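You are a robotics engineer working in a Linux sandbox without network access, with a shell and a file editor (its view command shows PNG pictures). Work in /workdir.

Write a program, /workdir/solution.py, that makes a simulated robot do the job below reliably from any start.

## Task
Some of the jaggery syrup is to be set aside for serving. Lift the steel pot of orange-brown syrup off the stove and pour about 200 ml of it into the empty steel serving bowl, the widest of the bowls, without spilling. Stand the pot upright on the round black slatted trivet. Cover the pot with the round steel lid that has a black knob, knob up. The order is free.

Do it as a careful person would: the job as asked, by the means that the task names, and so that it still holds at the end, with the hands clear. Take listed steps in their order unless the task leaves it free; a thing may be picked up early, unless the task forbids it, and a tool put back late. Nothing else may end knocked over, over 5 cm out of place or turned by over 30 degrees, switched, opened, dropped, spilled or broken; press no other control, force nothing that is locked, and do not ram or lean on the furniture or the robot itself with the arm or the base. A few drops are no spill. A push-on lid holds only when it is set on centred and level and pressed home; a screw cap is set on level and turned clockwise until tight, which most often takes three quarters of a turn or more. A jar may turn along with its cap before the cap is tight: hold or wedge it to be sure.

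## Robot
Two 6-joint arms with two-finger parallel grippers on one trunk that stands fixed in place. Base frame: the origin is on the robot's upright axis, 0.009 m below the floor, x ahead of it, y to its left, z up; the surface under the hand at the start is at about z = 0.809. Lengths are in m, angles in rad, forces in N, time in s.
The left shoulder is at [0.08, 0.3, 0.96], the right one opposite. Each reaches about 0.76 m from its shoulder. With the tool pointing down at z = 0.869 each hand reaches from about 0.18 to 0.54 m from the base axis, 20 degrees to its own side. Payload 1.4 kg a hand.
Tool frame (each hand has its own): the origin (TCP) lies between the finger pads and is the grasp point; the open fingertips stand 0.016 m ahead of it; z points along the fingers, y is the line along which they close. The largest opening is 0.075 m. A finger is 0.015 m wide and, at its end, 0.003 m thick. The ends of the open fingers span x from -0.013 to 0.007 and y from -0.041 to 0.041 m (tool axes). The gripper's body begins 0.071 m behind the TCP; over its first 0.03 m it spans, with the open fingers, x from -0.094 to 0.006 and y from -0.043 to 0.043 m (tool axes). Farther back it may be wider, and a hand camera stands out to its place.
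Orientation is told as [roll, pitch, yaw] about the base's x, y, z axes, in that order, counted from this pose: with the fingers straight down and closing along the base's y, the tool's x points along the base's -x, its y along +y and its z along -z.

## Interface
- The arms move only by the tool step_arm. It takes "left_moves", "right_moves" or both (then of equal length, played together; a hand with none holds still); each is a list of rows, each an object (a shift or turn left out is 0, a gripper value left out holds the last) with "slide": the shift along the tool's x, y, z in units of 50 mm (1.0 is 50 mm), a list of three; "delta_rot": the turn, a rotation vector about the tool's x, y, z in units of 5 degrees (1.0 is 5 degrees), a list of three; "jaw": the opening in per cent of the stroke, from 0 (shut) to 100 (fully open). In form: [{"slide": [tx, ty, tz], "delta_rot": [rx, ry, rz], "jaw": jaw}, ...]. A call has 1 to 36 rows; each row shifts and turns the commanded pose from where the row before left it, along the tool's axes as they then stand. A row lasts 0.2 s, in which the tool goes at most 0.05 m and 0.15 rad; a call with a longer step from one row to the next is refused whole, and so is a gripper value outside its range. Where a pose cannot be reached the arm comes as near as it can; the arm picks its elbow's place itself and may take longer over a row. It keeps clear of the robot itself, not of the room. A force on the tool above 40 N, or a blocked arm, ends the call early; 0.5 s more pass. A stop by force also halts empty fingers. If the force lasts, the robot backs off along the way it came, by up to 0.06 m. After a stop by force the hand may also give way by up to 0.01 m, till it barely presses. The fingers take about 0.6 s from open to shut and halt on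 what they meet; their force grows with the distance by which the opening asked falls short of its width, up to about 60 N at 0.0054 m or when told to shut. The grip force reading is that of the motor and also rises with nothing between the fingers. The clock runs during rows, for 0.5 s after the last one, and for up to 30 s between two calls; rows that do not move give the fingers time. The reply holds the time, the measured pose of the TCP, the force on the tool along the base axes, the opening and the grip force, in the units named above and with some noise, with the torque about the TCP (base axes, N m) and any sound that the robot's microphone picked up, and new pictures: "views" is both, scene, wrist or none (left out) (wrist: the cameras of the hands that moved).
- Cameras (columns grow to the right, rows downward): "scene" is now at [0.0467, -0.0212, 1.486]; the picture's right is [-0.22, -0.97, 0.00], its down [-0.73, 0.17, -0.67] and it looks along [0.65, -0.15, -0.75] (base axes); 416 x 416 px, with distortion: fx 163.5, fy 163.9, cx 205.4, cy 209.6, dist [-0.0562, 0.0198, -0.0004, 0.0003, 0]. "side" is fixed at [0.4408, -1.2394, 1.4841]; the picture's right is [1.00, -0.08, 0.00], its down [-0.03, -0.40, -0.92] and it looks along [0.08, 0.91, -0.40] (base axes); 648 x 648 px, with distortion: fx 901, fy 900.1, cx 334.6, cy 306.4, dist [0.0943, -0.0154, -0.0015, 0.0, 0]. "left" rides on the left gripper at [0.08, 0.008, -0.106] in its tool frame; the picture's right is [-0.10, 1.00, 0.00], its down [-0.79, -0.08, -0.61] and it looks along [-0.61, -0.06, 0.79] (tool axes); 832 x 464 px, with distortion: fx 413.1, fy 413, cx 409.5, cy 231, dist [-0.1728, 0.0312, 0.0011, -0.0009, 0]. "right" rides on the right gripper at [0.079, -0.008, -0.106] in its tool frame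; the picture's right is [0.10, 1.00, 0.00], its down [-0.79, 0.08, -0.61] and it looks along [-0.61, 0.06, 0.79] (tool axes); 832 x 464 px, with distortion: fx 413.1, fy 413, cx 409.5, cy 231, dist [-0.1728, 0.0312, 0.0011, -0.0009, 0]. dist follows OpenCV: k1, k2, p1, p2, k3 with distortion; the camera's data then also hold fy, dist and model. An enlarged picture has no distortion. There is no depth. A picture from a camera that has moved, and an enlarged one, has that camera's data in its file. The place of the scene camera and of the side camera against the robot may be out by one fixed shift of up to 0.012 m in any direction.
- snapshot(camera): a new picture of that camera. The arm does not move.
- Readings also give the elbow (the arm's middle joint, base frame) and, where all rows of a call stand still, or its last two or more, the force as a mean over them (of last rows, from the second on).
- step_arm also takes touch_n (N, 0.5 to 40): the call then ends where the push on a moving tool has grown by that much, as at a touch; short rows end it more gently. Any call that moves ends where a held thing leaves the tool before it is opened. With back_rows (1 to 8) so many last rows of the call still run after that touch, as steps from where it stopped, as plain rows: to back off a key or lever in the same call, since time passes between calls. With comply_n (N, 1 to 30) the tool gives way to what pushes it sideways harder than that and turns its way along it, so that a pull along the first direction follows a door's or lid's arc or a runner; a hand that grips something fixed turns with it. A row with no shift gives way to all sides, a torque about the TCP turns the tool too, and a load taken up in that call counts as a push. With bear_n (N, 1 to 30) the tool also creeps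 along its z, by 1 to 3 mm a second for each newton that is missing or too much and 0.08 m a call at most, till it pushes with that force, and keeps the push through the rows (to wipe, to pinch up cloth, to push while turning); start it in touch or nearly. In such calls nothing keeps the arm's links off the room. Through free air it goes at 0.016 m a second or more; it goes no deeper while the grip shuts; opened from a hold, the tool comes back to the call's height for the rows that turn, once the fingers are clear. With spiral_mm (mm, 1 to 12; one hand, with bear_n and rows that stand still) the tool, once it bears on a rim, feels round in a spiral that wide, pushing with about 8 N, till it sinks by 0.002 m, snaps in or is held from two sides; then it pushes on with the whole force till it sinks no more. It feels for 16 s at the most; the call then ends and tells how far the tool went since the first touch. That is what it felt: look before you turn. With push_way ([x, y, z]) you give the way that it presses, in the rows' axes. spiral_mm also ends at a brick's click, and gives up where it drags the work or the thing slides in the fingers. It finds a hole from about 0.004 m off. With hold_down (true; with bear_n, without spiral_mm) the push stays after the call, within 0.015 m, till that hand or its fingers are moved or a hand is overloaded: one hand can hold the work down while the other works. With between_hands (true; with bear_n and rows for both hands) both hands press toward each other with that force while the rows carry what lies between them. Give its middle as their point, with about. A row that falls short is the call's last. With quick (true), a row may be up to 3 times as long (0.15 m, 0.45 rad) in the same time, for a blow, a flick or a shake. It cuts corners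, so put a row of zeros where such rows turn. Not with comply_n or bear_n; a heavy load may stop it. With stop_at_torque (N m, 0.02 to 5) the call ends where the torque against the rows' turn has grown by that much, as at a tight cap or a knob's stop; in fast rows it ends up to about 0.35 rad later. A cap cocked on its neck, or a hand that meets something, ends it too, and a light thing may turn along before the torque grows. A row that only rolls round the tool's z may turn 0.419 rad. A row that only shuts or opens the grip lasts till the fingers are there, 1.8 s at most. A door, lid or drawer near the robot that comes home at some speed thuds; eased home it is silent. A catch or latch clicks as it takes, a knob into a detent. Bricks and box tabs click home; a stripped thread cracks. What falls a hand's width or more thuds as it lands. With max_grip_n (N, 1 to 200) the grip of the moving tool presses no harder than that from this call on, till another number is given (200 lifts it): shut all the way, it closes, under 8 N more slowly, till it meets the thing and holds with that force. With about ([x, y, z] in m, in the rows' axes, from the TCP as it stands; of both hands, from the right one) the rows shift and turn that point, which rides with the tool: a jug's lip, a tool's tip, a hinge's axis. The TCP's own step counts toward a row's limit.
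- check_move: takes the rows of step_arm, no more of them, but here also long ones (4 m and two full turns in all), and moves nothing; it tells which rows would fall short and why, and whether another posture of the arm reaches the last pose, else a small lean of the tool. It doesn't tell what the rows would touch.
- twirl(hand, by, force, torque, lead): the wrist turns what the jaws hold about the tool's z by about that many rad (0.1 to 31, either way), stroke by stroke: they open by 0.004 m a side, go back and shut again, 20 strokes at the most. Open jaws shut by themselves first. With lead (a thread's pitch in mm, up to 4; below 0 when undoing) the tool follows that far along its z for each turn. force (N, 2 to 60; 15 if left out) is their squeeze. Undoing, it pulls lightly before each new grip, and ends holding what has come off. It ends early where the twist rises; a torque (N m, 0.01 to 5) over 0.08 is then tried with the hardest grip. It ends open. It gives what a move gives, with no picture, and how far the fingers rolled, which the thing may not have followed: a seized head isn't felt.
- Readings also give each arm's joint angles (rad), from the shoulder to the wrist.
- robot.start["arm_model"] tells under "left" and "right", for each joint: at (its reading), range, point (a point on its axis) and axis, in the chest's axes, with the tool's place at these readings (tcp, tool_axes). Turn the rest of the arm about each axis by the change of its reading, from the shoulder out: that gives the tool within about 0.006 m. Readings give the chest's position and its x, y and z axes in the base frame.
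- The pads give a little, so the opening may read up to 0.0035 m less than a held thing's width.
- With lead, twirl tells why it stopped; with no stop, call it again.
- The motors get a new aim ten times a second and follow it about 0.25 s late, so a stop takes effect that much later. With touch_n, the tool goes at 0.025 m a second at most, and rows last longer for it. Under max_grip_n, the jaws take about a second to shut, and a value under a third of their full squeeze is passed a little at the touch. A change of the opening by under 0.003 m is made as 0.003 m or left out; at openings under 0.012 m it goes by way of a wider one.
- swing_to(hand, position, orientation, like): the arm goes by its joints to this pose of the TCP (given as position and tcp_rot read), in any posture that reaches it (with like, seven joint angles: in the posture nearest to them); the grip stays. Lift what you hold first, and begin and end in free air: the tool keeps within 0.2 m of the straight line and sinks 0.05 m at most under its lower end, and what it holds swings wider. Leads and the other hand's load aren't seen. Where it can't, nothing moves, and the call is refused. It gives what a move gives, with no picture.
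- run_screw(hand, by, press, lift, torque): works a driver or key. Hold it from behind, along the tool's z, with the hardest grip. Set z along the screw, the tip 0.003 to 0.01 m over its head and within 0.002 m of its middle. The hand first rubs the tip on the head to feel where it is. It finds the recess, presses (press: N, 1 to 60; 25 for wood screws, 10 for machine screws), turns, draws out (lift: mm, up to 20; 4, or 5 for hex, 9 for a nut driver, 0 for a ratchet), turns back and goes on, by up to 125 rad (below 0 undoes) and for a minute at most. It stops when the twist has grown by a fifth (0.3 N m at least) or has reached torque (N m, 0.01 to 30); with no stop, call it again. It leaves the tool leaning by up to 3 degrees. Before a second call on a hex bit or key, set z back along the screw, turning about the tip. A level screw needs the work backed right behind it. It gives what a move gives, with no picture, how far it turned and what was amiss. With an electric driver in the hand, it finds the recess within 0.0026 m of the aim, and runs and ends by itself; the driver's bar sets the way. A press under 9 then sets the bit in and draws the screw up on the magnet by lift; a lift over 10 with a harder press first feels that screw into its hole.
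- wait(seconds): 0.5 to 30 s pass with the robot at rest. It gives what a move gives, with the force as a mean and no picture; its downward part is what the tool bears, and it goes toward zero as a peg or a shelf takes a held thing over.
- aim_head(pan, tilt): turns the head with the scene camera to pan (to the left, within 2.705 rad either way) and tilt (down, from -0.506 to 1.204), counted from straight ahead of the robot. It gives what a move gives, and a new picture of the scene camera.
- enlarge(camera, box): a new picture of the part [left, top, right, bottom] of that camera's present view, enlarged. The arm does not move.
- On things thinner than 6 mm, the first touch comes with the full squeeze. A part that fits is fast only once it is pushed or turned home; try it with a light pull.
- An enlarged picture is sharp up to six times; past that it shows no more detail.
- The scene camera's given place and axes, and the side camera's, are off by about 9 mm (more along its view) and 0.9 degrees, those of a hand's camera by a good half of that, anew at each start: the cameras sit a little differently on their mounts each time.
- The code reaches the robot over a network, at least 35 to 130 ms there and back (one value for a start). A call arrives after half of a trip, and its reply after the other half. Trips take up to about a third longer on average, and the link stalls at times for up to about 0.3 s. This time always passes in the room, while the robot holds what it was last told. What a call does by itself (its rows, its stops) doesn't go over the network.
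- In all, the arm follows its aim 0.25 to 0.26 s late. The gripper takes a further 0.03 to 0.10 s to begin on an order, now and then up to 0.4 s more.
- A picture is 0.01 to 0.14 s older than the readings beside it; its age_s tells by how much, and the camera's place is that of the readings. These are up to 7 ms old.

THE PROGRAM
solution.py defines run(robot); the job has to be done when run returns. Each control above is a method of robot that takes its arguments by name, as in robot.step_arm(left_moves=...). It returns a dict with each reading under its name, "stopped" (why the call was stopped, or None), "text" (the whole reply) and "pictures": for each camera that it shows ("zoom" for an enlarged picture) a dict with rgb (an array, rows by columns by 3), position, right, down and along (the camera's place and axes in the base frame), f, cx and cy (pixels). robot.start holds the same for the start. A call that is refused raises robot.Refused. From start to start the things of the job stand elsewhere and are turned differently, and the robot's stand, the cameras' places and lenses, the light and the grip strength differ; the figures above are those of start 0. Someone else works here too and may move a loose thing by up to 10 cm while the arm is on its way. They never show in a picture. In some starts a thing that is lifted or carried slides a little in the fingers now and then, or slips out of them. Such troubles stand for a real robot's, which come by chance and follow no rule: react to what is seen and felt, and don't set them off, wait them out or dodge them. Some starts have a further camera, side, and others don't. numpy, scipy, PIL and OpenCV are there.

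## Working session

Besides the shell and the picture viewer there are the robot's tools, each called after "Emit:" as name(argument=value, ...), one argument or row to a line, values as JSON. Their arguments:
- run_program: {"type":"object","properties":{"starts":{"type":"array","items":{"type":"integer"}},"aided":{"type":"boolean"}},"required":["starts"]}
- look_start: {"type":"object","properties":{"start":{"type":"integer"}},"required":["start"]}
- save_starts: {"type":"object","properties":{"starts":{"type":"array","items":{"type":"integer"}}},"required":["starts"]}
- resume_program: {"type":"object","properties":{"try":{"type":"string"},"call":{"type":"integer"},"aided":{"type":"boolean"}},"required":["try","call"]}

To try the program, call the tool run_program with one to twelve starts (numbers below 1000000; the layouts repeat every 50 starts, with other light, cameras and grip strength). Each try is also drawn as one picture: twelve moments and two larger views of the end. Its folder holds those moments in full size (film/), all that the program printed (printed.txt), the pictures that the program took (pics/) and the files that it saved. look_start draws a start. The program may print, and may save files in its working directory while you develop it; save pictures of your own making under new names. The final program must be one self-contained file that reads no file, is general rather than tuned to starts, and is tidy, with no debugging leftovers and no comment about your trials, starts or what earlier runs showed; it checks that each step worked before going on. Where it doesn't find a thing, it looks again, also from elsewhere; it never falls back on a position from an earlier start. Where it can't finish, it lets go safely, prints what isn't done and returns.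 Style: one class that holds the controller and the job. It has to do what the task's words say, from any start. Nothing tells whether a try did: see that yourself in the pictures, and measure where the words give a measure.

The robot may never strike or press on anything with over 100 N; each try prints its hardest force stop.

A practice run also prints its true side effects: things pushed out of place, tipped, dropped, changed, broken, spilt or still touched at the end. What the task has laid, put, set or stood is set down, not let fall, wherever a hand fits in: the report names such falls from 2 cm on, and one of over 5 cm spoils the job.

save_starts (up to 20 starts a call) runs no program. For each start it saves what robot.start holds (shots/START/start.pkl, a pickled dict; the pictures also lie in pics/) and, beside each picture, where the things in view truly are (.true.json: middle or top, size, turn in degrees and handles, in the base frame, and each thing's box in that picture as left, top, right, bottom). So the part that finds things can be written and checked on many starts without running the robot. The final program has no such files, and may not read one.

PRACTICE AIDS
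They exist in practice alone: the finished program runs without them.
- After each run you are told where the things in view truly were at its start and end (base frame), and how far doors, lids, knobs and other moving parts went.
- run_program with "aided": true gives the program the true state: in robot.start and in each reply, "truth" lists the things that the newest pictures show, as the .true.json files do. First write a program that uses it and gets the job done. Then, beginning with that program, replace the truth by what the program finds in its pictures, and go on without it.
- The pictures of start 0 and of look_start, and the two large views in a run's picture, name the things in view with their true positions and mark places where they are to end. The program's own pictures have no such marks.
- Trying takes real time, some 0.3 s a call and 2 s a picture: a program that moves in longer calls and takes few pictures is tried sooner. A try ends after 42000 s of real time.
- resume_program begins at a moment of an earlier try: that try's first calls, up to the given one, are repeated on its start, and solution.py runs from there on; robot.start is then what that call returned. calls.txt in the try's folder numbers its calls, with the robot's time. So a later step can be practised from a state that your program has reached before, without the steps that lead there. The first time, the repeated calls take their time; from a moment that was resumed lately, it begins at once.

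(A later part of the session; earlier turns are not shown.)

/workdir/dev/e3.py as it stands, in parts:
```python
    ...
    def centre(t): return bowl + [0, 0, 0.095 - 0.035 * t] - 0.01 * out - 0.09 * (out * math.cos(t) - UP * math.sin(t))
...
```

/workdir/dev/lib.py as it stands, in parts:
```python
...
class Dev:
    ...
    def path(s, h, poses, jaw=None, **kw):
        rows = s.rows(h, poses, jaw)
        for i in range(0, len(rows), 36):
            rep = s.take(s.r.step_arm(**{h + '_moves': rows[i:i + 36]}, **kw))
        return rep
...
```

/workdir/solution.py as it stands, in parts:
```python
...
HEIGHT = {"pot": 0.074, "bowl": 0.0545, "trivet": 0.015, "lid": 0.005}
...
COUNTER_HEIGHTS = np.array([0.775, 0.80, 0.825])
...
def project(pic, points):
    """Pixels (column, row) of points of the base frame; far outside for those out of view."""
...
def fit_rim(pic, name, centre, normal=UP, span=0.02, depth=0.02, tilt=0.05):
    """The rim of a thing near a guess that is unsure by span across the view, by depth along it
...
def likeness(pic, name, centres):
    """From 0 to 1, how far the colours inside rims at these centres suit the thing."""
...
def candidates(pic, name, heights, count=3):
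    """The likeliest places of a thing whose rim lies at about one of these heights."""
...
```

View /tmp/ends.png

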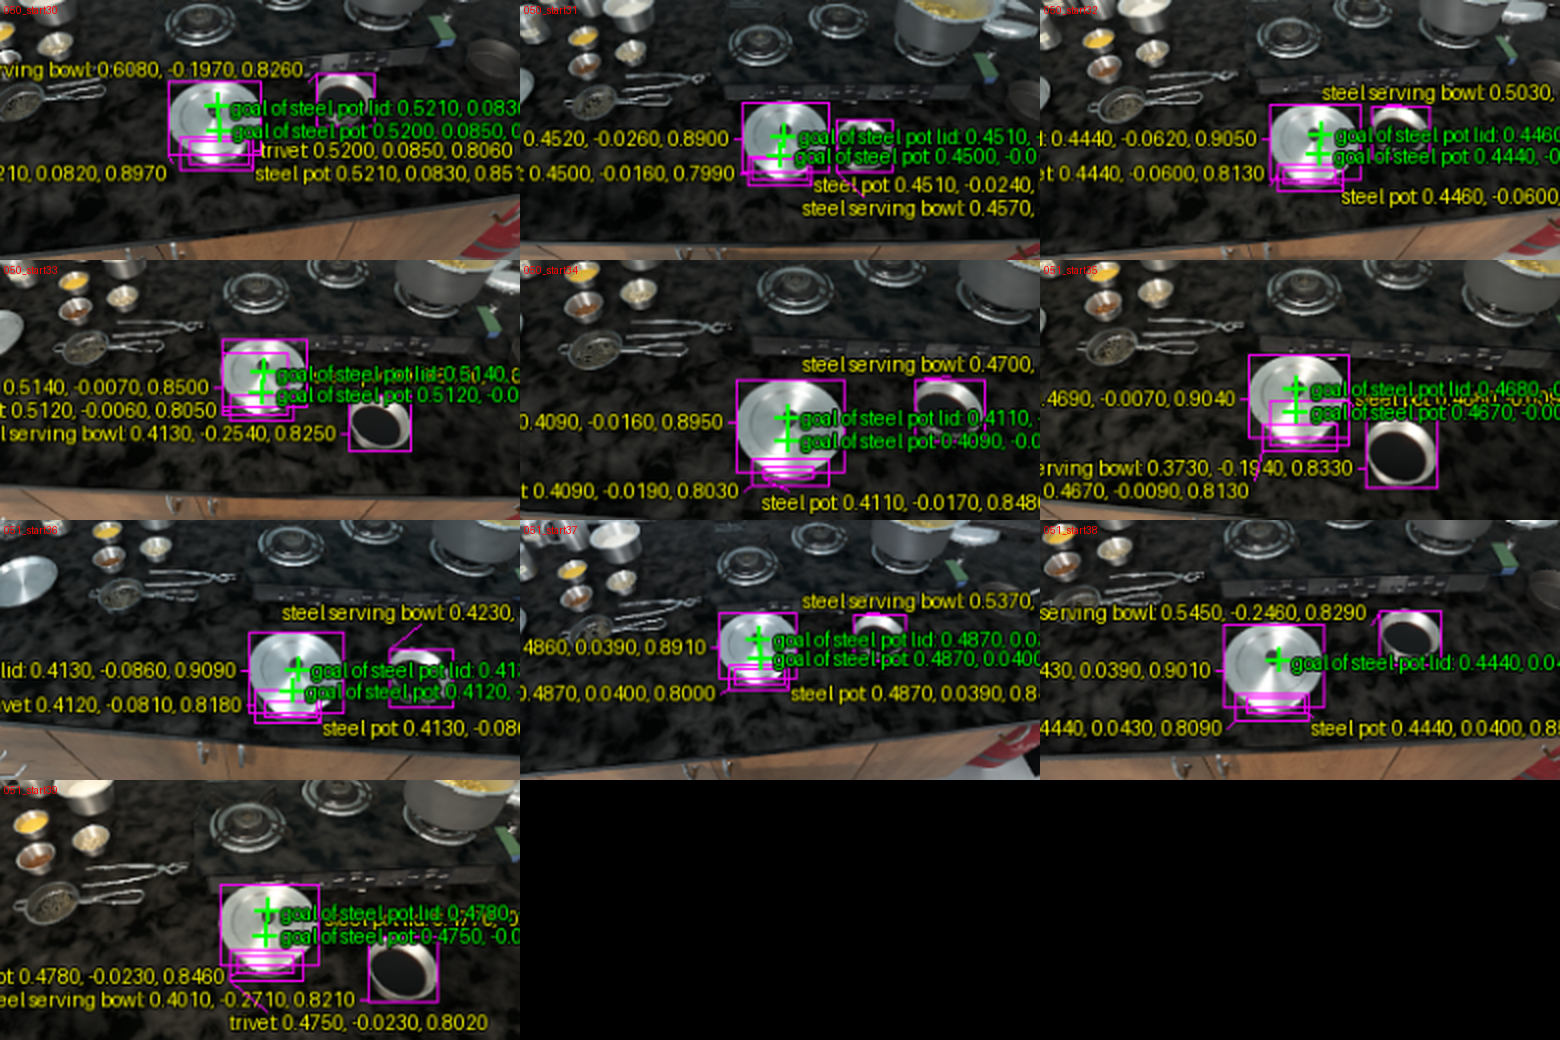

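```bash
cd /workdir; ls runs/051_start37/pics | grep png | tr '\n' ' '; echo; cat runs/051_start37/pics/$(ls runs/051_start37/pics | grep zoom.json | head -1) | tr -d ' \n' | cut -c1-500; echo; cmp solution.py runs/051_start38/solution.py && echo same
```

```text
000_left.png 000_right.png 000_scene.png 000_side.png 006_scene.png 007_zoom.png 008_scene.png 009_zoom.png 010_scene.png 011_zoom.png 012_scene.png 013_zoom.png 016_scene.png 017_zoom.png 021_left.png 023_left.png 027_zoom.png 032_zoom.png 034_zoom.png 038_zoom.png 041_zoom.png 043_zoom.png 045_zoom.png 049_zoom.png 050_zoom.png 053_zoom.png 055_zoom.png 058_zoom.png 060_zoom.png 062_zoom.png 065_zoom.png 067_zoom.png 069_zoom.png 072_zoom.png 074_zoom.png 076_zoom.png 079_zoom.png 081_zoom.png 083_zoom.png 086_zoom.png 088_zoom.png 090_zoom.png 093_zoom.png 101_zoom.png 102_zoom.png 103_zoom.png 104_scene.png 105_zoom.png 106_zoom.png 108_zoom.png 109_zoom.png 113_zoom.png 115_zoom.png 125_scene.png 126_zoom.png 128_scene.png 129_zoom.png 130_scene.png 131_zoom.png 136_left.png 138_left.png 143_zoom.png 150_scene.png 151_zoom.png 152_scene.png 153_zoom.png 158_left.png 160_left.png 164_zoom.png 169_zoom.png 171_zoom.png 172_zoom.png 174_zoom.png 185_scene.png 186_zoom.png 
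{"position":[0.0464,0.0001,1.4825],"right":[0.0012,-1.0,0.0],"down":[-0.7707,-0.001,-0.6371],"along":[0.6371,0.0008,-0.7707],"f":1060.6,"cx":-135.4,"cy":176.5,"age_s":0.022}

same
```

```bash
cd /workdir; python3 - <<'E'
import glob,os
from PIL import Image, ImageDraw
ds=sorted(glob.glob('runs/05[01]_*'))
M=Image.new('RGB',(1500,600+3*210))
for i,d in enumerate(ds):
    fs=sorted(glob.glob(d+'/pics/*.png'))[0:]
    fs=[f for f in fs if not os.path.basename(f).startswith('000')]
    calls=[l.split()[3] for l in open(d+'/calls.txt') if len(l.split())>3]
    pc=[(n,c) for n,c in enumerate(calls) if c in('aim_head','enlarge','snapshot')]
    w=calls.index('wait'); k=next(j for j,(n,c) in enumerate(pc) if n>w and c=='aim_head')-1
    im=Image.open(fs[k]).convert('RGB').resize((300,300)); ImageDraw.Draw(im).text((4,4),d[9:],fill='red'); M.paste(im,(300*(i%5),300*(i//5)))
for r,d in enumerate(['runs/050_start34','runs/051_start37','runs/051_start38']):
    for c,f in enumerate(sorted(glob.glob(d+'/pics/*_left.png'))[-4:]):
        im=Image.open(f).convert('RGB').resize((375,209)); ImageDraw.Draw(im).text((4,4),d[9:]+' '+os.path.basename(f),fill='red'); M.paste(im,(375*c,600+210*r))
M.save('/tmp/chk.png')
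E
```

```text
(no output)
```

View /tmp/chk.png

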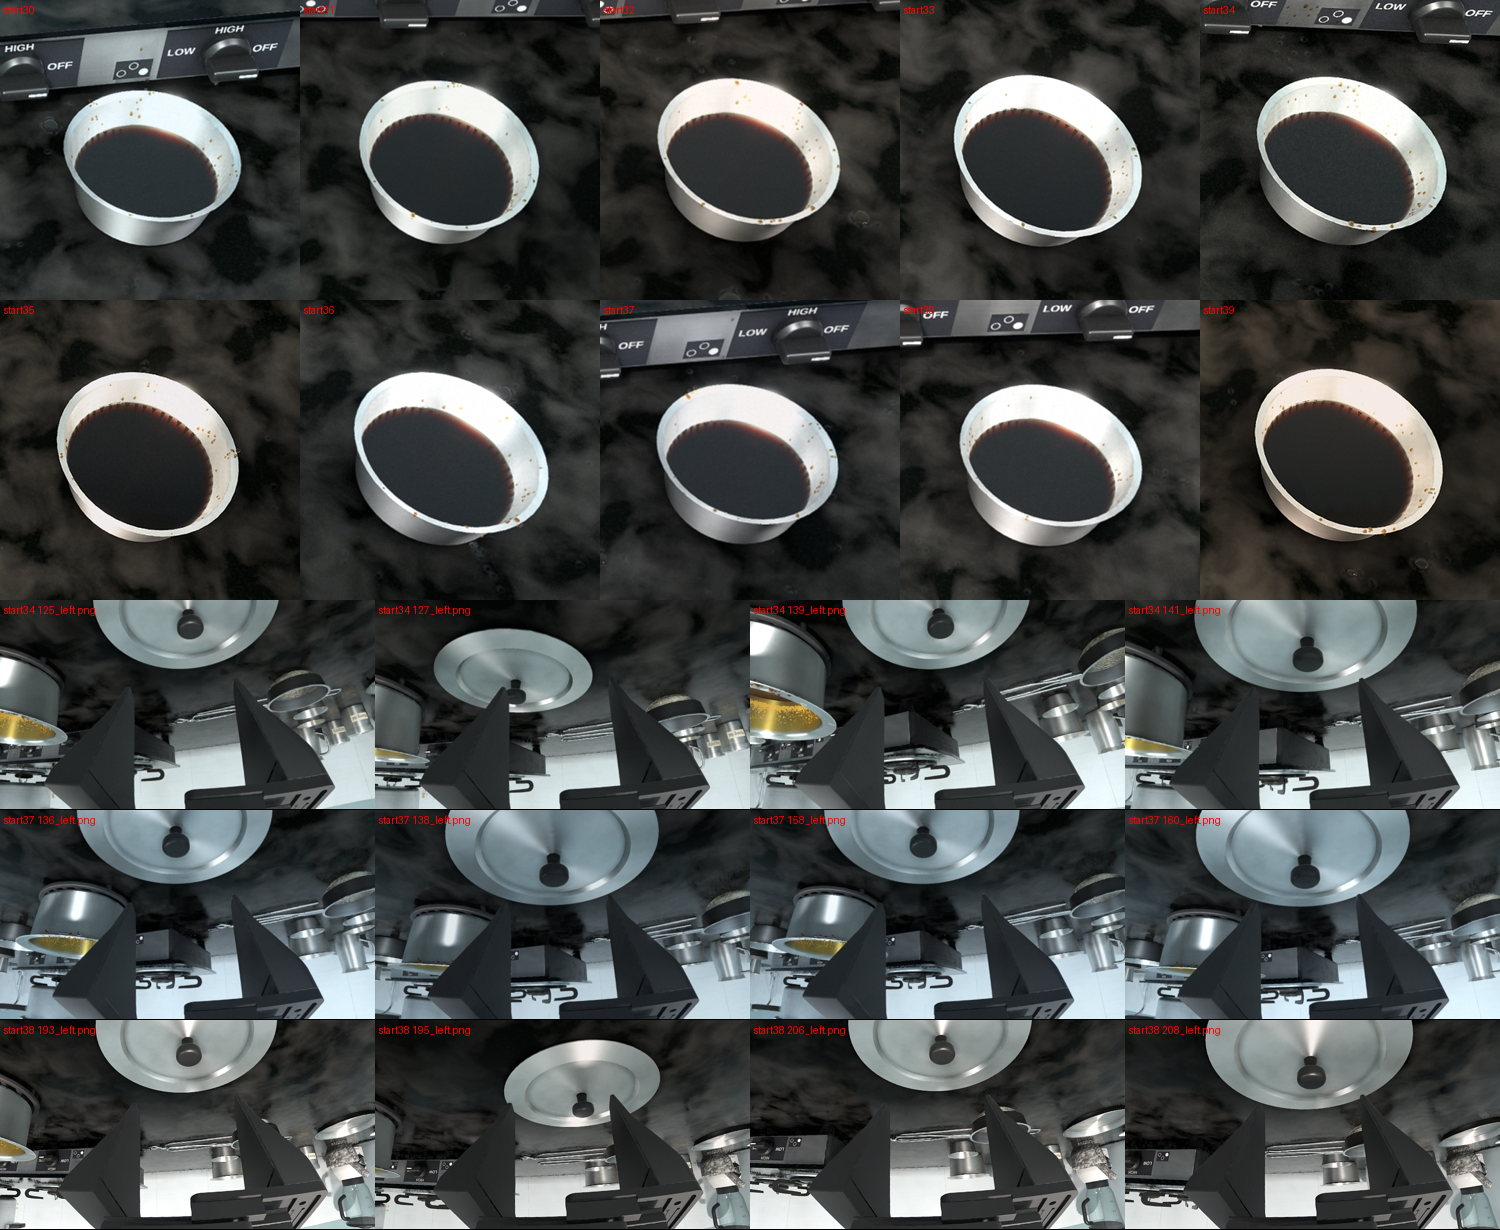

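Emit:
run_program(
  starts=[40,41,42,43,44,45,46,47,48,49],
)

```text
start 40: the program ran to its end; ended at 183 s after 125 calls; force stops 0; side effects: none; picture: runs/052_start40/film.png
truly, at the start (base frame, m): steel pot middle [0.752, 0.019, 0.977], turned -86.0 degrees; steel serving bowl middle [0.54, -0.291, 0.822], turned 29.0 degrees; trivet middle [0.503, -0.014, 0.802], turned -167.0 degrees; steel pot lid middle [0.356, 0.271, 0.808], turned -104.0 degrees; wire strainer middle [0.571, 0.369, 0.819], turned -83.0 degrees; rear burner knob middle [0.62, -0.217, 0.85], turned to 0.0 degrees (shut 0.0, open 170.0); right burner knob middle [0.632, -0.381, 0.85], turned to 0.0 degrees (shut 0.0, open 170.0); pot tongs middle [0.678, 0.281, 0.8], turned -78.0 degrees; tongs arm middle [0.698, 0.27, 0.802], turned to 9.0 degrees (shut 0.0, open 32.0); left burner knob middle [0.608, -0.052, 0.85], turned to 0.0 degrees (shut 0.0, open 170.0); small steel bowl middle [0.707, 0.522, 0.814], turned -86.0 degrees; small steel bowl middle [0.77, 0.406, 0.814], turned -86.0 degrees; pan support middle [0.785, -0.43, 0.919], turned -86.0 degrees; pressure cooker middle [0.765, -0.491, 0.998], turned -108.0 degrees
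truly, at the end (base frame, m): steel pot middle [0.503, -0.016, 0.847], turned -69.0 degrees; steel serving bowl middle [0.54, -0.291, 0.822], turned 29.0 degrees; trivet middle [0.503, -0.014, 0.802], turned -167.0 degrees; steel pot lid middle [0.501, -0.017, 0.894], turned -134.0 degrees
truly, parts that move: rear burner knob turns from 0 (shut) to 170 (open) degrees: 0 at the start, 0 to 0 on the way, 0 at the end; right burner knob turns from 0 (shut) to 170 (open) degrees: 0 at the start, 0 to 0 on the way, 0 at the end; tongs arm turns from 0 (shut) to 32 (open) degrees: 9 at the start, 9 to 9 on the way, 9 at the end; left burner knob turns from 0 (shut) to 170 (open) degrees: 0 at the start, 0 to 0 on the way, 0 at the end; left vessel cupboard door turns from 0 (shut) to 108 (open) degrees: 0 at the start, 0 to 0 on the way, 0 at the end
Done: about 198 ml are in the bowl, and the covered pot stands on the trivet.

start 41: the program ran to its end; ended at 198 s after 133 calls; force stops 0; side effects: none; picture: runs/052_start41/film.png
truly, at the start (base frame, m): steel pot middle [0.742, -0.061, 0.979], turned -95.0 degrees; steel serving bowl middle [0.493, -0.308, 0.825], turned -67.0 degrees; trivet middle [0.421, -0.033, 0.805], turned -88.0 degrees; steel pot lid middle [0.432, 0.219, 0.811], turned -2.0 degrees; rear burner knob middle [0.573, -0.271, 0.852], turned to -0.0 degrees (shut 0.0, open 170.0); right burner knob middle [0.558, -0.436, 0.852], turned to 0.0 degrees (shut 0.0, open 170.0); wire strainer middle [0.62, 0.314, 0.822], turned -92.0 degrees; left burner knob middle [0.588, -0.107, 0.852], turned to 0.0 degrees (shut 0.0, open 170.0); pot tongs middle [0.712, 0.21, 0.803], turned -87.0 degrees; tongs arm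 middle [0.73, 0.196, 0.805], turned to 9.0 degrees (shut 0.0, open 32.0); pan support middle [0.701, -0.509, 0.922], turned -95.0 degrees; burner head middle [0.701, -0.509, 0.915], turned -95.0 degrees; pressure cooker middle [0.672, -0.566, 1.0], turned -117.0 degrees; small steel bowl middle [0.78, 0.443, 0.817], turned -95.0 degrees; burner head middle [0.742, -0.061, 0.915], turned -95.0 degrees; pan support middle [0.744, -0.064, 0.922], turned -95.0 degrees
truly, at the end (base frame, m): steel pot middle [0.423, -0.035, 0.85], turned -82.0 degrees; steel serving bowl middle [0.493, -0.308, 0.825], turned -67.0 degrees; trivet middle [0.421, -0.033, 0.805], turned -88.0 degrees; steel pot lid middle [0.421, -0.035, 0.896], turned -32.0 degrees
truly, parts that move: rear burner knob turns from 0 (shut) to 170 (open) degrees: -0 at the start, -0 to -0 on the way, 0 at the end; right burner knob turns from 0 (shut) to 170 (open) degrees: 0 at the start, 0 to 0 on the way, 0 at the end; left burner knob turns from 0 (shut) to 170 (open) degrees: 0 at the start, 0 to 0 on the way, 0 at the end; tongs arm turns from 0 (shut) to 32 (open) degrees: 9 at the start, 9 to 9 on the way, 9 at the end; left vessel cupboard door turns from 0 (shut) to 108 (open) degrees: 0 at the start, 0 to 0 on the way, 0 at the end
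Done: about 202 ml are in the bowl, and the covered pot stands on the trivet.

start 42: the program ran to its end; ended at 193 s after 130 calls; force stops 0; side effects: none; picture: runs/052_start42/film.png
truly, at the start (base frame, m): steel pot middle [0.774, -0.016, 0.987], turned -83.0 degrees; steel serving bowl middle [0.488, -0.269, 0.832], turned 150.0 degrees; trivet middle [0.483, -0.082, 0.813], turned 8.0 degrees; steel pot lid middle [0.362, 0.154, 0.818], turned 44.0 degrees; wire strainer middle [0.577, 0.326, 0.829], turned -80.0 degrees; rear burner knob middle [0.651, -0.257, 0.86], turned to 0.0 degrees (shut 0.0, open 170.0); pot tongs middle [0.688, 0.242, 0.81], turned -75.0 degrees; left burner knob middle [0.632, -0.093, 0.86], turned to 0.0 degrees (shut 0.0, open 170.0); tongs arm middle [0.709, 0.233, 0.812], turned to 9.0 degrees (shut 0.0, open 32.0); small steel bowl middle [0.707, 0.484, 0.824], turned -83.0 degrees; small steel bowl middle [0.775, 0.371, 0.824], turned -83.0 degrees
truly, at the end (base frame, m): steel pot middle [0.484, -0.087, 0.857], turned -70.0 degrees; steel serving bowl middle [0.488, -0.269, 0.832], turned 150.0 degrees; trivet middle [0.483, -0.082, 0.813], turned 8.0 degrees; steel pot lid middle [0.482, -0.085, 0.904], turned 27.0 degrees
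truly, parts that move: rear burner knob turns from 0 (shut) to 170 (open) degrees: 0 at the start, 0 to 0 on the way, 0 at the end; left burner knob turns from 0 (shut) to 170 (open) degrees: 0 at the start, 0 to 0 on the way, 0 at the end; tongs arm turns from 0 (shut) to 32 (open) degrees: 9 at the start, 9 to 9 on the way, 9 at the end; right burner knob turns from 0 (shut) to 170 (open) degrees: 0 at the start, 0 to 0 on the way, 0 at the end; left vessel cupboard door turns from 0 (shut) to 108 (open) degrees: 0 at the start, 0 to 0 on the way, 0 at the end
Done: about 184 ml are in the bowl, and the covered pot stands on the trivet.

start 43: the program ran to its end; ended at 223 s after 148 calls; force stops 0; side effects: none; picture: runs/052_start43/film.png
truly, at the start (base frame, m): steel pot middle [0.753, -0.035, 0.986], turned -95.0 degrees; steel serving bowl middle [0.347, -0.176, 0.832], turned -159.0 degrees; trivet middle [0.5, 0.002, 0.812], turned -86.0 degrees; steel pot lid middle [0.409, 0.229, 0.818], turned 100.0 degrees; rear burner knob middle [0.586, -0.247, 0.859], turned to 0.0 degrees (shut 0.0, open 170.0); wire strainer middle [0.627, 0.339, 0.829], turned -92.0 degrees; left burner knob middle [0.599, -0.083, 0.859], turned to 0.0 degrees (shut 0.0, open 170.0); pot tongs middle [0.72, 0.235, 0.81], turned -87.0 degrees; tongs arm middle [0.738, 0.222, 0.812], turned to 9.0 degrees (shut 0.0, open 32.0); pan support middle [0.716, -0.483, 0.929], turned -95.0 degrees; burner head middle [0.716, -0.483, 0.922], turned -95.0 degrees; pressure cooker middle [0.688, -0.54, 1.007], turned -117.0 degrees; small steel bowl middle [0.785, 0.469, 0.824], turned -95.0 degrees; small steel bowl middle [0.83, 0.345, 0.824], turned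 -95.0 degrees; burner head middle [0.753, -0.035, 0.922], turned -95.0 degrees; pan support middle [0.754, -0.037, 0.929], turned -95.0 degrees
truly, at the end (base frame, m): steel pot middle [0.502, 0.003, 0.857], turned -77.0 degrees; steel serving bowl middle [0.347, -0.176, 0.832], turned -159.0 degrees; trivet middle [0.5, 0.002, 0.812], turned -86.0 degrees; steel pot lid middle [0.5, 0.004, 0.903], turned 77.0 degrees
truly, parts that move: rear burner knob turns from 0 (shut) to 170 (open) degrees: 0 at the start, 0 to 0 on the way, 0 at the end; left burner knob turns from 0 (shut) to 170 (open) degrees: 0 at the start, 0 to 0 on the way, 0 at the end; tongs arm turns from 0 (shut) to 32 (open) degrees: 9 at the start, 9 to 9 on the way, 9 at the end; right burner knob turns from 0 (shut) to 170 (open) degrees: 0 at the start, 0 to 0 on the way, 0 at the end; left vessel cupboard door turns from 0 (shut) to 108 (open) degrees: 0 at the start, 0 to 0 on the way, 0 at the end
Done: about 205 ml are in the bowl, and the covered pot stands on the trivet.

start 44: the program ran to its end; ended at 186 s after 132 calls; force stops 0; side effects: none; picture: runs/052_start44/film.png
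truly, at the start (base frame, m): steel pot middle [0.756, 0.056, 0.973], turned -84.0 degrees; steel serving bowl middle [0.47, -0.215, 0.819], turned -104.0 degrees; trivet middle [0.441, 0.046, 0.799], turned -4.0 degrees; steel pot lid middle [0.398, 0.256, 0.805], turned -91.0 degrees; wire strainer middle [0.56, 0.399, 0.816], turned -81.0 degrees; right burner knob middle [0.652, -0.348, 0.846], turned to 0.0 degrees (shut 0.0, open 170.0); rear burner knob middle [0.633, -0.184, 0.846], turned to 0.0 degrees (shut 0.0, open 170.0); pot tongs middle [0.672, 0.315, 0.797], turned -76.0 degrees; tongs arm middle [0.692, 0.306, 0.799], turned to 9.0 degrees (shut 0.0, open 32.0); left burner knob middle [0.615, -0.02, 0.846], turned to 0.0 degrees (shut 0.0, open 170.0); small steel bowl middle [0.758, 0.444, 0.811], turned -84.0 degrees; small steel bowl middle [0.69, 0.557, 0.811], turned -84.0 degrees; pan support middle [0.807, -0.391, 0.916], turned -84.0 degrees; burner head middle [0.756, 0.056, 0.909], turned -84.0 degrees; pan support middle [0.758, 0.054, 0.916], turned -84.0 degrees; pressure cooker middle [0.79, -0.452, 0.994], turned -106.0 degrees
truly, at the end (base frame, m): steel pot middle [0.445, 0.044, 0.844], turned -74.0 degrees; steel serving bowl middle [0.47, -0.215, 0.819], turned -104.0 degrees; trivet middle [0.441, 0.046, 0.799], turned -4.0 degrees; steel pot lid middle [0.444, 0.042, 0.89], turned -120.0 degrees
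truly, parts that move: right burner knob turns from 0 (shut) to 170 (open) degrees: 0 at the start, 0 to 0 on the way, 0 at the end; rear burner knob turns from 0 (shut) to 170 (open) degrees: 0 at the start, 0 to 0 on the way, 0 at the end; tongs arm turns from 0 (shut) to 32 (open) degrees: 9 at the start, 9 to 9 on the way, 9 at the end; left burner knob turns from 0 (shut) to 170 (open) degrees: 0 at the start, 0 to 0 on the way, 0 at the end; left vessel cupboard door turns from 0 (shut) to 108 (open) degrees: 0 at the start, 0 to 0 on the way, 0 at the end
Done: about 202 ml are in the bowl, and the covered pot stands on the trivet.

start 45: the program ran to its end; ended at 184 s after 264 calls; force stops 0; side effects: none; picture: runs/052_start45/film.png
truly, at the start (base frame, m): steel pot middle [0.736, 0.051, 0.985], turned -83.0 degrees; steel serving bowl middle [0.393, -0.225, 0.83], turned 42.0 degrees; trivet middle [0.468, -0.014, 0.81], turned -72.0 degrees; steel pot lid middle [0.34, 0.2, 0.816], turned -89.0 degrees; wire strainer middle [0.54, 0.394, 0.827], turned -80.0 degrees; right burner knob middle [0.632, -0.353, 0.858], turned to 0.0 degrees (shut 0.0, open 170.0); rear burner knob middle [0.613, -0.189, 0.858], turned to 0.0 degrees (shut 0.0, open 170.0); pot tongs middle [0.651, 0.31, 0.808], turned -75.0 degrees; tongs arm middle [0.671, 0.301, 0.81], turned to 9.0 degrees (shut 0.0, open 32.0); left burner knob middle [0.594, -0.025, 0.858], turned to 0.0 degrees (shut 0.0, open 170.0); small steel bowl middle [0.738, 0.439, 0.822], turned -83.0 degrees; small steel bowl middle [0.669, 0.552, 0.822], turned -83.0 degrees; pan support middle [0.787, -0.396, 0.927], turned -83.0 degrees; burner head middle [0.787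, -0.396, 0.92], turned -83.0 degrees; pressure cooker middle [0.77, -0.457, 1.006], turned -105.0 degrees; burner head middle [0.736, 0.051, 0.92], turned -83.0 degrees
truly, at the end (base frame, m): steel pot middle [0.736, 0.051, 0.985], turned -83.0 degrees; steel serving bowl middle [0.393, -0.225, 0.83], turned 42.0 degrees; trivet middle [0.468, -0.014, 0.81], turned -72.0 degrees; steel pot lid middle [0.34, 0.2, 0.816], turned -89.0 degrees
truly, parts that move: right burner knob turns from 0 (shut) to 170 (open) degrees: 0 at the start, 0 to 0 on the way, 0 at the end; rear burner knob turns from 0 (shut) to 170 (open) degrees: 0 at the start, 0 to 0 on the way, 0 at the end; tongs arm turns from 0 (shut) to 32 (open) degrees: 9 at the start, 9 to 9 on the way, 9 at the end; left burner knob turns from 0 (shut) to 170 (open) degrees: 0 at the start, 0 to 0 on the way, 0 at the end
Not done, as the trivet is not to be seen: find the things, pour the syrup, stand the pot on the trivet, cover the pot.

start 46: the program ran to its end; ended at 220 s after 175 calls; force stops 0; side effects: none; picture: runs/052_start46/film.png
truly, at the start (base frame, m): steel pot middle [0.76, 0.014, 0.981], turned -95.0 degrees; steel serving bowl middle [0.459, -0.262, 0.826], turned 118.0 degrees; trivet middle [0.483, 0.059, 0.807], turned -101.0 degrees; steel pot lid middle [0.428, 0.292, 0.813], turned -169.0 degrees; rear burner knob middle [0.59, -0.196, 0.854], turned to 0.0 degrees (shut 0.0, open 170.0); wire strainer middle [0.639, 0.39, 0.823], turned -92.0 degrees; left burner knob middle [0.606, -0.031, 0.854], turned to 0.0 degrees (shut 0.0, open 170.0); pot tongs middle [0.731, 0.285, 0.805], turned -87.0 degrees; pan support middle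 [0.717, -0.434, 0.923], turned -95.0 degrees; burner head middle [0.717, -0.434, 0.917], turned -95.0 degrees; tongs arm middle [0.749, 0.271, 0.806], turned to 9.0 degrees (shut 0.0, open 32.0); pressure cooker middle [0.688, -0.49, 1.002], turned -117.0 degrees; sponge middle [0.69, -0.617, 0.815]
truly, at the end (base frame, m): steel pot middle [0.485, 0.058, 0.851], turned -51.0 degrees; steel serving bowl middle [0.459, -0.262, 0.826], turned 118.0 degrees; trivet middle [0.483, 0.059, 0.807], turned -101.0 degrees; steel pot lid middle [0.485, 0.057, 0.898], turned 163.0 degrees
truly, parts that move: rear burner knob turns from 0 (shut) to 170 (open) degrees: 0 at the start, 0 to 0 on the way, 0 at the end; left burner knob turns from 0 (shut) to 170 (open) degrees: 0 at the start, 0 to 0 on the way, 0 at the end; tongs arm turns from 0 (shut) to 32 (open) degrees: 9 at the start, 9 to 9 on the way, 9 at the end; right burner knob turns from 0 (shut) to 170 (open) degrees: 0 at the start, 0 to 0 on the way, 0 at the end; left vessel cupboard door turns from 0 (shut) to 108 (open) degrees: 0 at the start, 0 to 0 on the way, 0 at the end
Done: about 207 ml are in the bowl, and the covered pot stands on the trivet.

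start 47: the program ran to its end; ended at 194 s after 125 calls; force stops 0; side effects: none; picture: runs/052_start47/film.png
truly, at the start (base frame, m): steel pot middle [0.719, -0.009, 0.991], turned -87.0 degrees; steel serving bowl middle [0.468, -0.285, 0.837], turned 109.0 degrees; trivet middle [0.404, -0.017, 0.817], turned -16.0 degrees; steel pot lid middle [0.336, 0.197, 0.823], turned 171.0 degrees; wire strainer middle [0.542, 0.344, 0.834], turned -84.0 degrees; rear burner knob middle [0.583, -0.242, 0.864], turned to 0.0 degrees (shut 0.0, open 170.0); pot tongs middle [0.649, 0.254, 0.815], turned -79.0 degrees; left burner knob middle [0.574, -0.078, 0.864], turned to 0.0 degrees (shut 0.0, open 170.0); tongs arm middle [0.668, 0.244, 0.817], turned to 9.0 degrees (shut 0.0, open 32.0); small steel bowl middle [0.743, 0.378, 0.829], turned -87.0 degrees; pan support middle [0.746, -0.458, 0.934], turned -87.0 degrees; burner head middle [0.746, -0.458, 0.927], turned -87.0 degrees; pressure cooker middle [0.725, -0.518, 1.012], turned -109.0 degrees; burner head middle [0.719, -0.009, 0.927], turned -87.0 degrees; pan support middle [0.721, -0.011, 0.934], turned -87.0 degrees; pan support middle [0.838, -0.228, 0.934], turned -87.0 degrees
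truly, at the end (base frame, m): steel pot middle [0.406, -0.015, 0.862], turned -78.0 degrees; steel serving bowl middle [0.468, -0.285, 0.837], turned 109.0 degrees; trivet middle [0.404, -0.017, 0.817], turned -16.0 degrees; steel pot lid middle [0.405, -0.017, 0.908], turned 149.0 degrees
truly, parts that move: rear burner knob turns from 0 (shut) to 170 (open) degrees: 0 at the start, 0 to 0 on the way, 0 at the end; left burner knob turns from 0 (shut) to 170 (open) degrees: 0 at the start, 0 to 0 on the way, 0 at the end; tongs arm turns from 0 (shut) to 32 (open) degrees: 9 at the start, 9 to 9 on the way, 9 at the end; right burner knob turns from 0 (shut) to 170 (open) degrees: 0 at the start, 0 to 0 on the way, 0 at the end; left vessel cupboard door turns from 0 (shut) to 108 (open) degrees: 0 at the start, 0 to 0 on the way, 0 at the end
Done: about 190 ml are in the bowl, and the covered pot stands on the trivet.

start 48: the program ran to its end; ended at 205 s after 135 calls; force stops 0; side effects: none; picture: runs/052_start48/film.png
truly, at the start (base frame, m): steel pot middle [0.742, 0.043, 0.972], turned -86.0 degrees; steel serving bowl middle [0.403, -0.18, 0.817], turned 124.0 degrees; trivet middle [0.418, 0.026, 0.798], turned 103.0 degrees; steel pot lid middle [0.37, 0.339, 0.804], turned 163.0 degrees; wire strainer middle [0.563, 0.395, 0.815], turned -83.0 degrees; right burner knob middle [0.619, -0.356, 0.845], turned to 0.0 degrees (shut 0.0, open 170.0); rear burner knob middle [0.608, -0.191, 0.845], turned to 0.0 degrees (shut 0.0, open 170.0); pot tongs middle [0.67, 0.306, 0.796], turned -78.0 degrees; tongs arm middle [0.69, 0.295, 0.797], turned to 9.0 degrees (shut 0.0, open 32.0); left burner knob middle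 [0.597, -0.027, 0.845], turned to 0.0 degrees (shut 0.0, open 170.0); pan support middle [0.772, -0.406, 0.914], turned -86.0 degrees; small steel bowl middle [0.763, 0.43, 0.809], turned -86.0 degrees; pressure cooker middle [0.752, -0.466, 0.993], turned -108.0 degrees; burner head middle [0.742, 0.043, 0.908], turned -86.0 degrees; pan support middle [0.744, 0.041, 0.914], turned -86.0 degrees
truly, at the end (base frame, m): steel pot middle [0.42, 0.023, 0.843], turned -76.0 degrees; steel serving bowl middle [0.403, -0.18, 0.817], turned 124.0 degrees; trivet middle [0.418, 0.026, 0.798], turned 103.0 degrees; steel pot lid middle [0.419, 0.023, 0.889], turned 120.0 degrees
truly, parts that move: right burner knob turns from 0 (shut) to 170 (open) degrees: 0 at the start, 0 to 0 on the way, 0 at the end; rear burner knob turns from 0 (shut) to 170 (open) degrees: 0 at the start, 0 to 0 on the way, 0 at the end; tongs arm turns from 0 (shut) to 32 (open) degrees: 9 at the start, 9 to 9 on the way, 9 at the end; left burner knob turns from 0 (shut) to 170 (open) degrees: 0 at the start, 0 to 0 on the way, 0 at the end; left vessel cupboard door turns from 0 (shut) to 108 (open) degrees: 0 at the start, 0 to 0 on the way, 0 at the end
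Done: about 207 ml are in the bowl, and the covered pot stands on the trivet.

start 49: the program ran to its end; ended at 203 s after 139 calls; force stops 0; side effects: none; picture: runs/052_start49/film.png
truly, at the start (base frame, m): steel pot middle [0.758, -0.018, 0.979], turned -95.0 degrees; steel serving bowl middle [0.457, -0.303, 0.825], turned -110.0 degrees; trivet middle [0.433, 0.027, 0.805], turned 83.0 degrees; steel pot lid middle [0.418, 0.288, 0.811], turned 90.0 degrees; rear burner knob middle [0.591, -0.23, 0.852], turned to 0.0 degrees (shut 0.0, open 170.0); wire strainer middle [0.632, 0.356, 0.822], turned -92.0 degrees; left burner knob middle [0.604, -0.066, 0.852], turned to 0.0 degrees (shut 0.0, open 170.0); pot tongs middle [0.725, 0.252, 0.803], turned -87.0 degrees; tongs arm middle [0.743, 0.239, 0.805], turned to 9.0 degrees (shut 0.0, open 32.0); pan support middle [0.721, -0.467, 0.922], turned -95.0 degrees; pressure cooker middle [0.692, -0.523, 1.0], turned -117.0 degrees; small steel bowl middle [0.791, 0.486, 0.817], turned -95.0 degrees; small steel bowl middle [0.836, 0.362, 0.817], turned -95.0 degrees
truly, at the end (base frame, m): steel pot middle [0.436, 0.026, 0.85], turned -81.0 degrees; steel serving bowl middle [0.457, -0.303, 0.825], turned -110.0 degrees; trivet middle [0.433, 0.027, 0.805], turned 83.0 degrees; steel pot lid middle [0.433, 0.027, 0.896], turned 55.0 degrees
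truly, parts that move: rear burner knob turns from 0 (shut) to 170 (open) degrees: 0 at the start, 0 to 0 on the way, 0 at the end; left burner knob turns from 0 (shut) to 170 (open) degrees: 0 at the start, 0 to 0 on the way, 0 at the end; tongs arm turns from 0 (shut) to 32 (open) degrees: 9 at the start, 9 to 9 on the way, 9 at the end; right burner knob turns from 0 (shut) to 170 (open) degrees: 0 at the start, 0 to 0 on the way, 0 at the end; left vessel cupboard door turns from 0 (shut) to 108 (open) degrees: 0 at the start, 0 to 0 on the way, 0 at the end
Done: about 205 ml are in the bowl, and the covered pot stands on the trivet.
```

```bash
cd /workdir; cp solution.py dev/final_v9.py; cat > dev/t_triv.py <<'E'
import sys,glob,json,os
sys.path.insert(0,'/workdir')
from solution import *
from PIL import Image
np.set_printoptions(precision=3,suppress=True)
def load(f):
    p={k:(np.array(v) if isinstance(v,list) else v) for k,v in json.load(open(f[:-4]+'.json')).items()}
    p['rgb']=np.array(Image.open(f).convert('RGB')); return p
if __name__=='__main__':
    d=sys.argv[1]; true=np.array(eval(sys.argv[2]))+[0,0,.007]
    fs=[f for f in sorted(glob.glob(d+'/pics/*.png')) if '000_' not in f][int(sys.argv[3]):int(sys.argv[4])]
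    H=COUNTER_HEIGHTS+HEIGHT['trivet']; c=[]
    for f in fs:
        p=load(f)
        if 'scene' in f:
            c=candidates(p,'trivet',H); print(os.path.basename(f),c)
        elif 'zoom' in f and c:
            c0=c.pop(0); r=fit_rim(p,'trivet',c0,span=.015,depth=.06); print('   ',os.path.basename(f),r.centre,round(r.seen,2),likeness(p,'trivet',r.centre[None]), project(p,c0))
E
python3 dev/t_triv.py runs/052_start45 "[.468,-.014,.81]" 4 24; echo; awk '{printf "%s:%s ", $1, substr($4,1,2)}' runs/052_start46/calls.txt | sed -E 's/[0-9]+:(st|en) /\1 /g'; echo;  awk '{printf "%s:%s ", $1, substr($4,1,2)}' runs/052_start43/calls.txt | sed -E 's/[0-9]+:(st|en) /\1 /g'; echo; python3 - <<'E'
import glob
from PIL import Image
fs=[f for f in sorted(glob.glob('/workdir/runs/052_start45/pics/*.png')) if '000_' not in f][4:8]
M=Image.new('RGB',(1248,832)); M.paste(Image.open(fs[0]).resize((832,832),Image.LANCZOS),(0,0))
for i,f in enumerate(fs[1:3]): M.paste(Image.open(f).resize((416,416)),(832,416*i))
M.save('/tmp/m.png')
E
```

```text
010_scene.png [array([ 0.44 , -0.002,  0.84 ]), array([ 0.476, -0.002,  0.79 ]), array([0.53 , 0.574, 0.84 ])]
    011_zoom.png [ 0.466 -0.001  0.794] 0.99 [0.105] [207.628 206.527]
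    012_zoom.png [ 0.467 -0.001  0.793] 0.95 [0.114] [207.376 206.852]
    013_zoom.png [0.536 0.577 0.838] 0.09 [1.] [214.075 206.796]
014_scene.png [array([ 0.44 , -0.002,  0.84 ]), array([ 0.476, -0.002,  0.79 ]), array([0.53 , 0.574, 0.84 ])]
    015_zoom.png [ 0.466 -0.001  0.794] 0.98 [0.104] [207.628 206.527]
    016_zoom.png [ 0.467 -0.001  0.793] 0.95 [0.111] [207.376 206.852]
    017_zoom.png [0.536 0.575 0.837] 0.08 [1.] [214.075 206.796]
018_scene.png [array([ 0.44 , -0.002,  0.84 ]), array([0.572, 0.514, 0.79 ]), array([0.476, 0.004, 0.79 ])]
    019_zoom.png [0.468 0.002 0.795] 0.92 [0.105] [216.569 204.411]
    020_zoom.png [0.573 0.53  0.766] 0.27 [0.] [206.255 204.013]
    021_zoom.png [0.476 0.004 0.79 ] 0.0 [0.] [745.602 152.02 ]
022_scene.png [array([ 0.434, -0.002,  0.84 ]), array([ 0.47 , -0.002,  0.79 ]), array([0.566, 0.61 , 0.79 ])]
    023_zoom.png [ 0.463 -0.005  0.794] 0.95 [0.142] [204.249 203.906]
    024_zoom.png [ 0.47  -0.002  0.79 ] 0.0 [0.] [1007.171  569.699]
    025_zoom.png [0.566 0.61  0.79 ] 0.0 [0.] [-423.352  -79.204]
026_scene.png [array([ 0.458, -0.002,  0.815]), array([0.548, 0.502, 0.79 ]), array([0.554, 0.598, 0.815])]
    027_zoom.png [ 0.469 -0.002  0.794] 0.95 [0.115] [206.233 206.426]
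    028_zoom.png [0.56  0.515 0.766] 0.25 [0.] [213.686 203.228]
    029_zoom.png [0.561 0.6   0.812] 0.14 [1.] [207.07  207.444]

st 2:sw st 4:sw 5:ai en 7:ai en 9:ai en 11:ai en 13:sw 14:sw 15:ai en st st 19:sn st 21:sn st st en st st st en st en st st en st en st st en en st en st en st en st en st en st en st en st en st en st en st en st en st en st en st en st en st 73:wa st st st en en en st en 82:ai en en en 86:ai en en en 90:ai en en en 94:ai en en en 98:ai en en en 102:ai en en en 106:ai en en en 110:ai en en en 114:ai en en en 118:ai en en en 122:ai en en st en en st st en st en st st st st st st 139:sw 140:ai en 142:sw 143:ai en 145:ai en st st st 150:sn st 152:sn st st st en st st st en st en en st en st st st st st st st 173:sw 174:ai en 
st 2:sw st 4:sw 5:ai en 7:ai en 9:ai en 11:ai en 13:sw 14:sw 15:ai en st st 19:sn st 21:sn st st st en st st st en st en st st en st en st st en en st en st en st en st en st en st en st en st en st en st en st en st en st en st en st en st 72:wa st st st en en en 79:ai en en st en en st st en st st st st st st 94:sw 95:ai en 97:sw 98:ai en 100:ai en st st st 105:sn st 107:sn st st st en st st st 115:sw 116:ai en 118:ai en st st st 123:sn st 125:sn st st st en st st st en st en en st en st st st st st st st 146:sw 147:ai en 
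```

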